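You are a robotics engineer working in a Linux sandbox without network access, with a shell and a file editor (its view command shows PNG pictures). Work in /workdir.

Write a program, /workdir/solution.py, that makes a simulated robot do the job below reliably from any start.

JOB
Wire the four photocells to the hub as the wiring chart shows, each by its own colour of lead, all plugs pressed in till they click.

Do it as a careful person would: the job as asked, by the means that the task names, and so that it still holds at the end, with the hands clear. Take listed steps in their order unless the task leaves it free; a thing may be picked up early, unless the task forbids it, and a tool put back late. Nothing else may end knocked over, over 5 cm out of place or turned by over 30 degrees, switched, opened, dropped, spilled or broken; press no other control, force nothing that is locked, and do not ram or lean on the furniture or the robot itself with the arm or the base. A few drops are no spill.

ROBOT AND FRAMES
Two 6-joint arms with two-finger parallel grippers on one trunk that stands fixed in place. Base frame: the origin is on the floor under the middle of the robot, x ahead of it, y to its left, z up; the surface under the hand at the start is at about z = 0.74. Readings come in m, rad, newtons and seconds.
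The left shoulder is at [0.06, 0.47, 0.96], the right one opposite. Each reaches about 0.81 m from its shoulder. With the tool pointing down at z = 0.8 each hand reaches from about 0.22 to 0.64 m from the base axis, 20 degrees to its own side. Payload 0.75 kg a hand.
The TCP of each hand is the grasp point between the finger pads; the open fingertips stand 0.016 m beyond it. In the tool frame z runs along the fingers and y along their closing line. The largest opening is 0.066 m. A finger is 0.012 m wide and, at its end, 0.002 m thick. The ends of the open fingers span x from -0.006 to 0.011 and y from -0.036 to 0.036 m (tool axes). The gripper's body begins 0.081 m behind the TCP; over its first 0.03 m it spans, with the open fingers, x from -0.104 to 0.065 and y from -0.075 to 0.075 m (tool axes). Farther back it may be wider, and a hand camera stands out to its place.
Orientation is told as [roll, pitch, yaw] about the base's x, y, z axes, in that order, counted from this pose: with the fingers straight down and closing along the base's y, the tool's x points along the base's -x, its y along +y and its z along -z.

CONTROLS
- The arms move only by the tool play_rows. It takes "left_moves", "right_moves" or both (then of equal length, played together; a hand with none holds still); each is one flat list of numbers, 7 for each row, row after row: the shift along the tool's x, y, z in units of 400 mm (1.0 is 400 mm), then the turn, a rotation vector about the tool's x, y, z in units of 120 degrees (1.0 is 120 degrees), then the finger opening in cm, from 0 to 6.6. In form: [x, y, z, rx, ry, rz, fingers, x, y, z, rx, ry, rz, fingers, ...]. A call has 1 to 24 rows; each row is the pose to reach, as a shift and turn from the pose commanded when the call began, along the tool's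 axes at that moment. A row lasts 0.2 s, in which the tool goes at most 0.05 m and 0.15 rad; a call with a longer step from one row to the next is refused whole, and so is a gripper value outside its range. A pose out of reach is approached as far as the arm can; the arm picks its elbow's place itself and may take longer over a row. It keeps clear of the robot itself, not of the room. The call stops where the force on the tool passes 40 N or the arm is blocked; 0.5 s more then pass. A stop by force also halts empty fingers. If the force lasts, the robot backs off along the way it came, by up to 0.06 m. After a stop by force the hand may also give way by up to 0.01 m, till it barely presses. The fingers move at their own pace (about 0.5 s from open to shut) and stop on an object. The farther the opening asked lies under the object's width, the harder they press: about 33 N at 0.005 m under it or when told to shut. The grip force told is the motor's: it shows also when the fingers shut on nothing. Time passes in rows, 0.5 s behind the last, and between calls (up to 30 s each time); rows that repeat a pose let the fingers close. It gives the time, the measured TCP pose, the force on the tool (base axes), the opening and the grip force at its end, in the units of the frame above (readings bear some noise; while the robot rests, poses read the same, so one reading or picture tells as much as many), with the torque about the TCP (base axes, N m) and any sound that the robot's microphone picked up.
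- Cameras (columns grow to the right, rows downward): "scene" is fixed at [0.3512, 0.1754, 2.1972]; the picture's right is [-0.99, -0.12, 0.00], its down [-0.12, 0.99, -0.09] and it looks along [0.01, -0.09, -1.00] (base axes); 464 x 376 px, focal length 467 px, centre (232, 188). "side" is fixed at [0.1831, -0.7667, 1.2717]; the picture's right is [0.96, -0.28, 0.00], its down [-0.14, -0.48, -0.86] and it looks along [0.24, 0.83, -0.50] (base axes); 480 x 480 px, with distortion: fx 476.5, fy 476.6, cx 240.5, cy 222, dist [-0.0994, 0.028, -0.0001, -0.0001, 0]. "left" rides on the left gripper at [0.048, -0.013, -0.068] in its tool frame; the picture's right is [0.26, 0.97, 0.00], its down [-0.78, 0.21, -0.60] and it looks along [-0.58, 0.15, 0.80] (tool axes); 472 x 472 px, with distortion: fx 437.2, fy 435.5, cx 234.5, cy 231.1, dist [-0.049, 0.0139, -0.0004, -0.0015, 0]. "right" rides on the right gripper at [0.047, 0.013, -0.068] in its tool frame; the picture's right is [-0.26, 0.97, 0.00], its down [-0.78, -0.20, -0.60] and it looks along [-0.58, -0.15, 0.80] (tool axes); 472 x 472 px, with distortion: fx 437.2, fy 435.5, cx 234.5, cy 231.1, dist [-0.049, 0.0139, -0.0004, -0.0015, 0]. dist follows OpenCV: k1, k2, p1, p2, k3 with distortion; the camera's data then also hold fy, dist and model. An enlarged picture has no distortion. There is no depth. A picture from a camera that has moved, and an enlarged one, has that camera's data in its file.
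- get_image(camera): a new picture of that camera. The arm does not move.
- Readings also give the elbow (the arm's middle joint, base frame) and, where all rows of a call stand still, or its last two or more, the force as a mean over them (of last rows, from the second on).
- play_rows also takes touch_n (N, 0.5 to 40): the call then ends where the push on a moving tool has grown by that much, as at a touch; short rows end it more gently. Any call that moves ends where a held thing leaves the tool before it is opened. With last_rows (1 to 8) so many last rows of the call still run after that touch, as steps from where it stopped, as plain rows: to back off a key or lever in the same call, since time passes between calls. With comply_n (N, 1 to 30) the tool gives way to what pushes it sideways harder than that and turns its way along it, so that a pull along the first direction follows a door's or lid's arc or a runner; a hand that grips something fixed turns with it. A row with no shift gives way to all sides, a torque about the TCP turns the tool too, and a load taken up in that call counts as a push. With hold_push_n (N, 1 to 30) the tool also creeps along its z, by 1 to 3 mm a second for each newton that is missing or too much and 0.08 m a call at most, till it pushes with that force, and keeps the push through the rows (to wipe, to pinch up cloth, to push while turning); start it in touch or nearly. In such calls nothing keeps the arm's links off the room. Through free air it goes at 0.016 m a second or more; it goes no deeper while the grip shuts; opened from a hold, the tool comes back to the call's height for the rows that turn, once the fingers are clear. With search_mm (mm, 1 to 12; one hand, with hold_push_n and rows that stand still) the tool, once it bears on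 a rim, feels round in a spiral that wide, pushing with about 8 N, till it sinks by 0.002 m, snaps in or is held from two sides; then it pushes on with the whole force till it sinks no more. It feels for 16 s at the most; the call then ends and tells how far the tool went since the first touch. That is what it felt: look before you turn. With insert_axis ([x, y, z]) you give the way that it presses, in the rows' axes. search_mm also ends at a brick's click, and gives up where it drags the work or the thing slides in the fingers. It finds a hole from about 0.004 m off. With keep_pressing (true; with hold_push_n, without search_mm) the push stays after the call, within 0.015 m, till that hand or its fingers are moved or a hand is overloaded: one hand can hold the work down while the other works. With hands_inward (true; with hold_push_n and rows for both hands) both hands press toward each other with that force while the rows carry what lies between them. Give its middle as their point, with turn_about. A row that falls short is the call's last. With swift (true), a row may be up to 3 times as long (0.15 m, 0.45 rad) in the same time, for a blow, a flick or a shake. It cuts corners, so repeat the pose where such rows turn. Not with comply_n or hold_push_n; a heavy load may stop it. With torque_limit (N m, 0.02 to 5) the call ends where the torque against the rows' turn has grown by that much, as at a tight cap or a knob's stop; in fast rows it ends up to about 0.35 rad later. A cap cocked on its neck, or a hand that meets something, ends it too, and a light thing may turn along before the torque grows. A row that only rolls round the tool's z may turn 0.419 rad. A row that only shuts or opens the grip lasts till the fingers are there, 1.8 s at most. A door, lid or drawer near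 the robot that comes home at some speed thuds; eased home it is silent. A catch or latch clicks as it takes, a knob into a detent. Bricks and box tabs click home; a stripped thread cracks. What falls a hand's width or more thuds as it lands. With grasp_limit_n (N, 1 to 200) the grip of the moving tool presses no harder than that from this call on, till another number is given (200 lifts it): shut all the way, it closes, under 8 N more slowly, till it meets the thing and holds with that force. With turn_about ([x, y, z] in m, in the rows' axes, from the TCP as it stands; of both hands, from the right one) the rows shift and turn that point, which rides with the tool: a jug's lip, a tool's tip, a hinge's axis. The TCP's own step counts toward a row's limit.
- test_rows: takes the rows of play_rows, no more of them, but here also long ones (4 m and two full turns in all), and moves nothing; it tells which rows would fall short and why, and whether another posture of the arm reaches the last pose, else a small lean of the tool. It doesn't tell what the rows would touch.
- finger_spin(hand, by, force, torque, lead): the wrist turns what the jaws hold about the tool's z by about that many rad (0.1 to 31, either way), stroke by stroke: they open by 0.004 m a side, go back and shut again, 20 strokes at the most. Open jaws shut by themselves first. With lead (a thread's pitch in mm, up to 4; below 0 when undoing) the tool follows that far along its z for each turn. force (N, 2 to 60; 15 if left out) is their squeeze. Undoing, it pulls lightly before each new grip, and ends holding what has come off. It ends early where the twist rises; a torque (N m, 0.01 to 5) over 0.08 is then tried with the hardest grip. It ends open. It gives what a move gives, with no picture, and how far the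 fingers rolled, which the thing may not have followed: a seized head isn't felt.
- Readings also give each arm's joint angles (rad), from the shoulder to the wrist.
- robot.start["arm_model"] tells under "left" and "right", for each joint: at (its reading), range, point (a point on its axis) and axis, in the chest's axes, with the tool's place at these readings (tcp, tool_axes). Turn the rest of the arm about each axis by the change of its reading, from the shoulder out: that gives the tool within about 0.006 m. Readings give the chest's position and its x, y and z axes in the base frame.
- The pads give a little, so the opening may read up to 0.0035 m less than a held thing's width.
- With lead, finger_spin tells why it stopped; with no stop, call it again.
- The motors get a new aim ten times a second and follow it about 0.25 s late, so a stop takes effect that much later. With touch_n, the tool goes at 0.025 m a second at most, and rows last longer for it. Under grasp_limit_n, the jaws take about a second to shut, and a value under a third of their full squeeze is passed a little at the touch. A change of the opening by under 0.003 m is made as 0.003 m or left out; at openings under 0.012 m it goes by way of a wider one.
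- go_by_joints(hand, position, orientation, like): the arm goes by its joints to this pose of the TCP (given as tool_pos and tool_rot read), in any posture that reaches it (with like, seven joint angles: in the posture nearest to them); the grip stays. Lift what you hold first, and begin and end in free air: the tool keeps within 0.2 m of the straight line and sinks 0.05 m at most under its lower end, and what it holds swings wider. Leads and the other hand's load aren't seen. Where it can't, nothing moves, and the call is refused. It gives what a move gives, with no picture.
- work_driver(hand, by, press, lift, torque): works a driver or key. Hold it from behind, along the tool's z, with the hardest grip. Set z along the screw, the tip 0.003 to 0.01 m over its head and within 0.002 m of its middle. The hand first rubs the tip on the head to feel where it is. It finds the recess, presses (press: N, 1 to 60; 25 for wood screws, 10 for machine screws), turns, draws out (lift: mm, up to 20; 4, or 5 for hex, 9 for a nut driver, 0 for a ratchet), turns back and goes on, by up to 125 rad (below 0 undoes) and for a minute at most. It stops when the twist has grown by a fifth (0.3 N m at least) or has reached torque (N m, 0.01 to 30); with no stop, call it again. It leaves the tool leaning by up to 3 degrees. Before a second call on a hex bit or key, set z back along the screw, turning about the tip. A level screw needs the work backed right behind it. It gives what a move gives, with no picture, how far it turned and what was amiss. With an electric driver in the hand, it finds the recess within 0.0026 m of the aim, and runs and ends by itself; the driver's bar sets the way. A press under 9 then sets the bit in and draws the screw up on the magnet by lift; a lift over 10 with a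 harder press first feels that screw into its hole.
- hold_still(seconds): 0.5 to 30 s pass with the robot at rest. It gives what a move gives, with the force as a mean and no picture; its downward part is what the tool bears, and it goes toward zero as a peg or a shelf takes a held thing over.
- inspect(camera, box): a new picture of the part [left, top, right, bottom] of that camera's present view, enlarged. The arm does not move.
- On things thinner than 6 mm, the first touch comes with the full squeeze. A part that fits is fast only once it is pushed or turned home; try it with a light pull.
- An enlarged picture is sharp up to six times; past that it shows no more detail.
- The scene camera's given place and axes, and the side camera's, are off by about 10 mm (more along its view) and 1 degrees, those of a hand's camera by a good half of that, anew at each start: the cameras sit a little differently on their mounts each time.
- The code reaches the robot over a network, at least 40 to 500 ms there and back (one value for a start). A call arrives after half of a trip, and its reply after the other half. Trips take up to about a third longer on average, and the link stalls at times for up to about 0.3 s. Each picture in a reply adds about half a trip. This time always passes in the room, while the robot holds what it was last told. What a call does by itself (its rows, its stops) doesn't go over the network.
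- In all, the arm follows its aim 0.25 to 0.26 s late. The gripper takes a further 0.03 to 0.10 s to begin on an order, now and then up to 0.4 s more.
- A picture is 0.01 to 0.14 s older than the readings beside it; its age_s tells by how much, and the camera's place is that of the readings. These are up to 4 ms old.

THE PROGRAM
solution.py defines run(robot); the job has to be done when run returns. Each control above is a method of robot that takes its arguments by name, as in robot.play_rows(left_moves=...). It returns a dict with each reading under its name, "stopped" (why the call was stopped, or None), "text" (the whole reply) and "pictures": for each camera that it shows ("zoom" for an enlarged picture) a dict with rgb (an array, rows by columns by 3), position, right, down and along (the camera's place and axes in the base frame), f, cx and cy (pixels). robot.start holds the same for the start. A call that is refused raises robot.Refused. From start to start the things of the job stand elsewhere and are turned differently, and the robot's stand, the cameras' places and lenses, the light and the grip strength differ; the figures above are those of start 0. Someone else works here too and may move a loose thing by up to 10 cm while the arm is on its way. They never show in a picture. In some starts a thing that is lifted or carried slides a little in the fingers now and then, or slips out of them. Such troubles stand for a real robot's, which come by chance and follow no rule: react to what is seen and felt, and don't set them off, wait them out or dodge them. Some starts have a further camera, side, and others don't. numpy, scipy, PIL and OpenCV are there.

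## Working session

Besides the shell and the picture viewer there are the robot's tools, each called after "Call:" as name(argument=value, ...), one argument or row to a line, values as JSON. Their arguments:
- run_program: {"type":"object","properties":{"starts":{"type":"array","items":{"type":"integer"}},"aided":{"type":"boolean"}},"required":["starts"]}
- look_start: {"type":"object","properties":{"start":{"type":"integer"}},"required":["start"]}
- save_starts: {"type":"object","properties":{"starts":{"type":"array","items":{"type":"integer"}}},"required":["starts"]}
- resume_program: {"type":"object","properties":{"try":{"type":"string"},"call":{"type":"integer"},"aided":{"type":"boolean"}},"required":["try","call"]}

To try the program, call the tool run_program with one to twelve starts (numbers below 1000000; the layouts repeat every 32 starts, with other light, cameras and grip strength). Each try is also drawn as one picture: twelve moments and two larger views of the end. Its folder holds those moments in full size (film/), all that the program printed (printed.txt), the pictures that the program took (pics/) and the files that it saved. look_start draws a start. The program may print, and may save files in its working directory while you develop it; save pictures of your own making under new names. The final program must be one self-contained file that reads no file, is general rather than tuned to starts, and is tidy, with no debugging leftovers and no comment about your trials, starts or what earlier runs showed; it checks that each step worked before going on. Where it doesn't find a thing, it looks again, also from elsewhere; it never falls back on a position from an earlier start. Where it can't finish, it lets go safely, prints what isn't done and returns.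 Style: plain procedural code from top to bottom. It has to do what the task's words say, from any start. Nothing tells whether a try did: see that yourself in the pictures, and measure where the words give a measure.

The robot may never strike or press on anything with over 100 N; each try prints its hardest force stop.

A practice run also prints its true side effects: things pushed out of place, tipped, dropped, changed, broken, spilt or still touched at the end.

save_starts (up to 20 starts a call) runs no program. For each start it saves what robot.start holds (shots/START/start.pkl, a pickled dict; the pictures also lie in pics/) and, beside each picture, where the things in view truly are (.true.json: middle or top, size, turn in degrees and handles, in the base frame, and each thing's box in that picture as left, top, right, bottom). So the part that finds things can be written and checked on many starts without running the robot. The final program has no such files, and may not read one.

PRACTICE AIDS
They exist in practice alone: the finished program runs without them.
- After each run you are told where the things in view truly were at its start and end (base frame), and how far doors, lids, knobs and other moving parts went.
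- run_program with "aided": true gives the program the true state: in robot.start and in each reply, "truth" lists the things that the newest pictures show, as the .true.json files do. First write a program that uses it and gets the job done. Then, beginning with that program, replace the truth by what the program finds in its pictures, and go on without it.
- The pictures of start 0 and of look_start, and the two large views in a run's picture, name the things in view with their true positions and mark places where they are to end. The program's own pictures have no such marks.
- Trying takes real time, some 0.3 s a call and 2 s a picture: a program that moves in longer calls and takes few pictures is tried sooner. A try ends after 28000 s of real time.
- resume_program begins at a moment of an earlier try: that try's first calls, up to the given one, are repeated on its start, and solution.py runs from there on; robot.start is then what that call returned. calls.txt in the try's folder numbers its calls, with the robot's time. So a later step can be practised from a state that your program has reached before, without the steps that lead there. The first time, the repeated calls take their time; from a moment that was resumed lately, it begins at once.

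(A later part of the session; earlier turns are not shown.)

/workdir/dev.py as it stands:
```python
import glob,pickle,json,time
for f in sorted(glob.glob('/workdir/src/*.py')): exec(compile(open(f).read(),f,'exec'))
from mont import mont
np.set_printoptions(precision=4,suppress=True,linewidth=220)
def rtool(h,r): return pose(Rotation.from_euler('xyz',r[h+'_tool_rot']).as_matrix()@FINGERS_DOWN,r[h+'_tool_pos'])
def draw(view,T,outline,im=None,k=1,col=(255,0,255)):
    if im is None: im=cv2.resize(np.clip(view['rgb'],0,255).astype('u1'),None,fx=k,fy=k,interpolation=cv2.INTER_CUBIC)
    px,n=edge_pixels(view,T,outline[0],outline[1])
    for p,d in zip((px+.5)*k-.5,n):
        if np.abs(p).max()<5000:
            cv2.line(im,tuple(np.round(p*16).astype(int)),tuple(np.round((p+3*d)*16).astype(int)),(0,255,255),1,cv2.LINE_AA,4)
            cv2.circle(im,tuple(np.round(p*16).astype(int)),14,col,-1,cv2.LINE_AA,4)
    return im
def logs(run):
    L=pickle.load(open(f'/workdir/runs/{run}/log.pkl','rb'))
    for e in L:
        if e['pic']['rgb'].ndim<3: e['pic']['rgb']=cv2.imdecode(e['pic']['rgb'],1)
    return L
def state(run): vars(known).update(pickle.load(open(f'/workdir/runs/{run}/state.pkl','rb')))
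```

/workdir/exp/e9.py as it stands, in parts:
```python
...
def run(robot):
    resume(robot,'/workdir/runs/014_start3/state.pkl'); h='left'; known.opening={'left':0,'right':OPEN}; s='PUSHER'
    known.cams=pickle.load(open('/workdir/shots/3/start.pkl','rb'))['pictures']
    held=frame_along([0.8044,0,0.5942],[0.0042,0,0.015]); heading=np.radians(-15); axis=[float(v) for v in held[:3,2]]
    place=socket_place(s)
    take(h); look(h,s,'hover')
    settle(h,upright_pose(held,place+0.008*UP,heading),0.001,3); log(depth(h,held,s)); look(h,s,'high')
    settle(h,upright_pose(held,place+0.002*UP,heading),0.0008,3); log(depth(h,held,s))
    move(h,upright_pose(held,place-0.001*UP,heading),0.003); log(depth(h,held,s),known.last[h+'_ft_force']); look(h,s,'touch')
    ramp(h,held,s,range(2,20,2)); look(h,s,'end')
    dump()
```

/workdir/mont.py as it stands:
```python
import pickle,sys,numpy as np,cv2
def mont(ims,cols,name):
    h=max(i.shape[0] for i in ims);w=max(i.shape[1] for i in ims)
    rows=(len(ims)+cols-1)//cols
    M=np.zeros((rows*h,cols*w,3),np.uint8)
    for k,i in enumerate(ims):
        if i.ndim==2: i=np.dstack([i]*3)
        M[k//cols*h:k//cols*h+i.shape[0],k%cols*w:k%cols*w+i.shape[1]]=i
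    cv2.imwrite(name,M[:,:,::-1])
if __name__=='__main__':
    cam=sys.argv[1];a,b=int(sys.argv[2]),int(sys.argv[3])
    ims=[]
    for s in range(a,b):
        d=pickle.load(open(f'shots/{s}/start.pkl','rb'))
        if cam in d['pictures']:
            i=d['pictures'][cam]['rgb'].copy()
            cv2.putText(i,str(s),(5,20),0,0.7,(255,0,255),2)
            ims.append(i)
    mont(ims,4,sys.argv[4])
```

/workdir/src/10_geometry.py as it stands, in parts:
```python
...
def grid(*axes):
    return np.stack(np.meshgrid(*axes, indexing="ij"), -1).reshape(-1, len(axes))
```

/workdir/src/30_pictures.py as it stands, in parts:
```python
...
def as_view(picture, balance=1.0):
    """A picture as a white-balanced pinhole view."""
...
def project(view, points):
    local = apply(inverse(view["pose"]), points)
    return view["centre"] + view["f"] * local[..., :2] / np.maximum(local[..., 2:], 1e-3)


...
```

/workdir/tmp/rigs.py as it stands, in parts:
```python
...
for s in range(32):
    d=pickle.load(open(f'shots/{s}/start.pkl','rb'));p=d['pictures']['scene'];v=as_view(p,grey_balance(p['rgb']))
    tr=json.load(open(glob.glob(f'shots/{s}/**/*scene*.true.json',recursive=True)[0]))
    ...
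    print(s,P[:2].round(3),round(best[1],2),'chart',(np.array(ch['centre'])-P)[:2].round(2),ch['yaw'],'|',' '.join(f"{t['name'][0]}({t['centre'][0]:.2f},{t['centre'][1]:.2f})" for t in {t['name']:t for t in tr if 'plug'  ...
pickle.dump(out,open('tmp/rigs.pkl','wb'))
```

View /workdir/tmp/a.png

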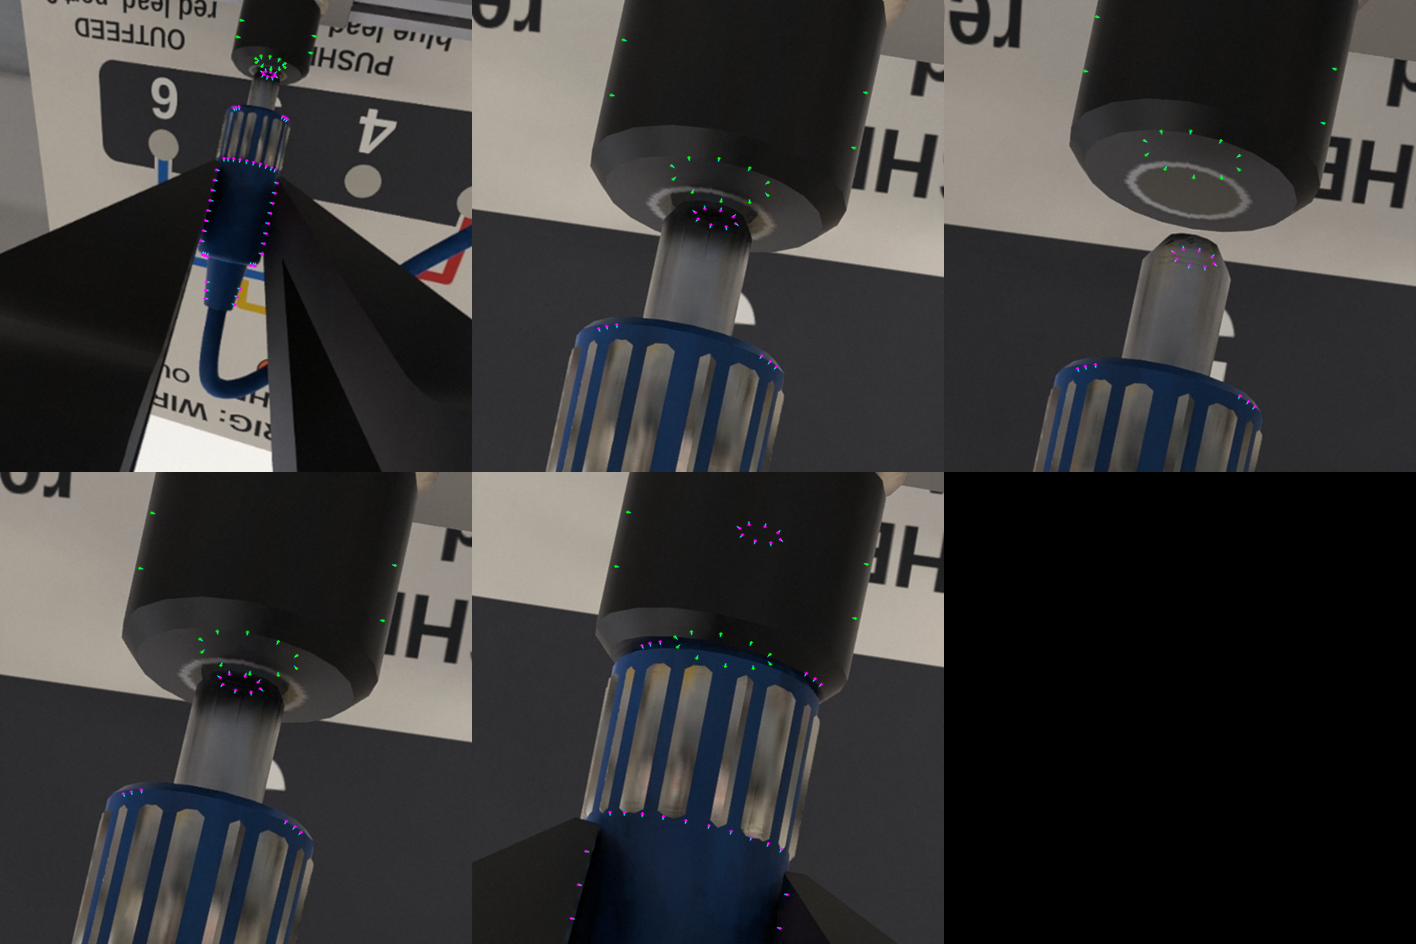

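```bash
cd /workdir && cat > tmp/t.py <<'E'
exec(open('dev.py').read())
R=pickle.load(open('tmp/rigs.pkl','rb')); print(type(R), R[0] if not isinstance(R,dict) else R[0])
ims=[]
for s in range(32):
    st=pickle.load(open(f'shots/{s}/start.pkl','rb')); v=as_view(st['pictures']['scene'])
    X=grid(np.linspace(.12,.85,146),np.linspace(.55,-.55,220),[.745]).reshape(146,220,3)[::-1]
    px=project(v,X).astype('f4'); im=cv2.remap(np.clip(v['rgb']*1.3,0,255).astype('u1'),px[...,0],px[...,1],cv2.INTER_LINEAR)
    im=cv2.resize(im,None,fx=1.6,fy=1.6,interpolation=cv2.INTER_CUBIC);cv2.putText(im,str(s),(4,16),0,.6,(255,0,255),2);ims.append(im)
mont(ims,4,'tmp/a.png')
E
python tmp/t.py
```

```text
<class 'list'> [0.3987 0.0804 0.748 ]
```

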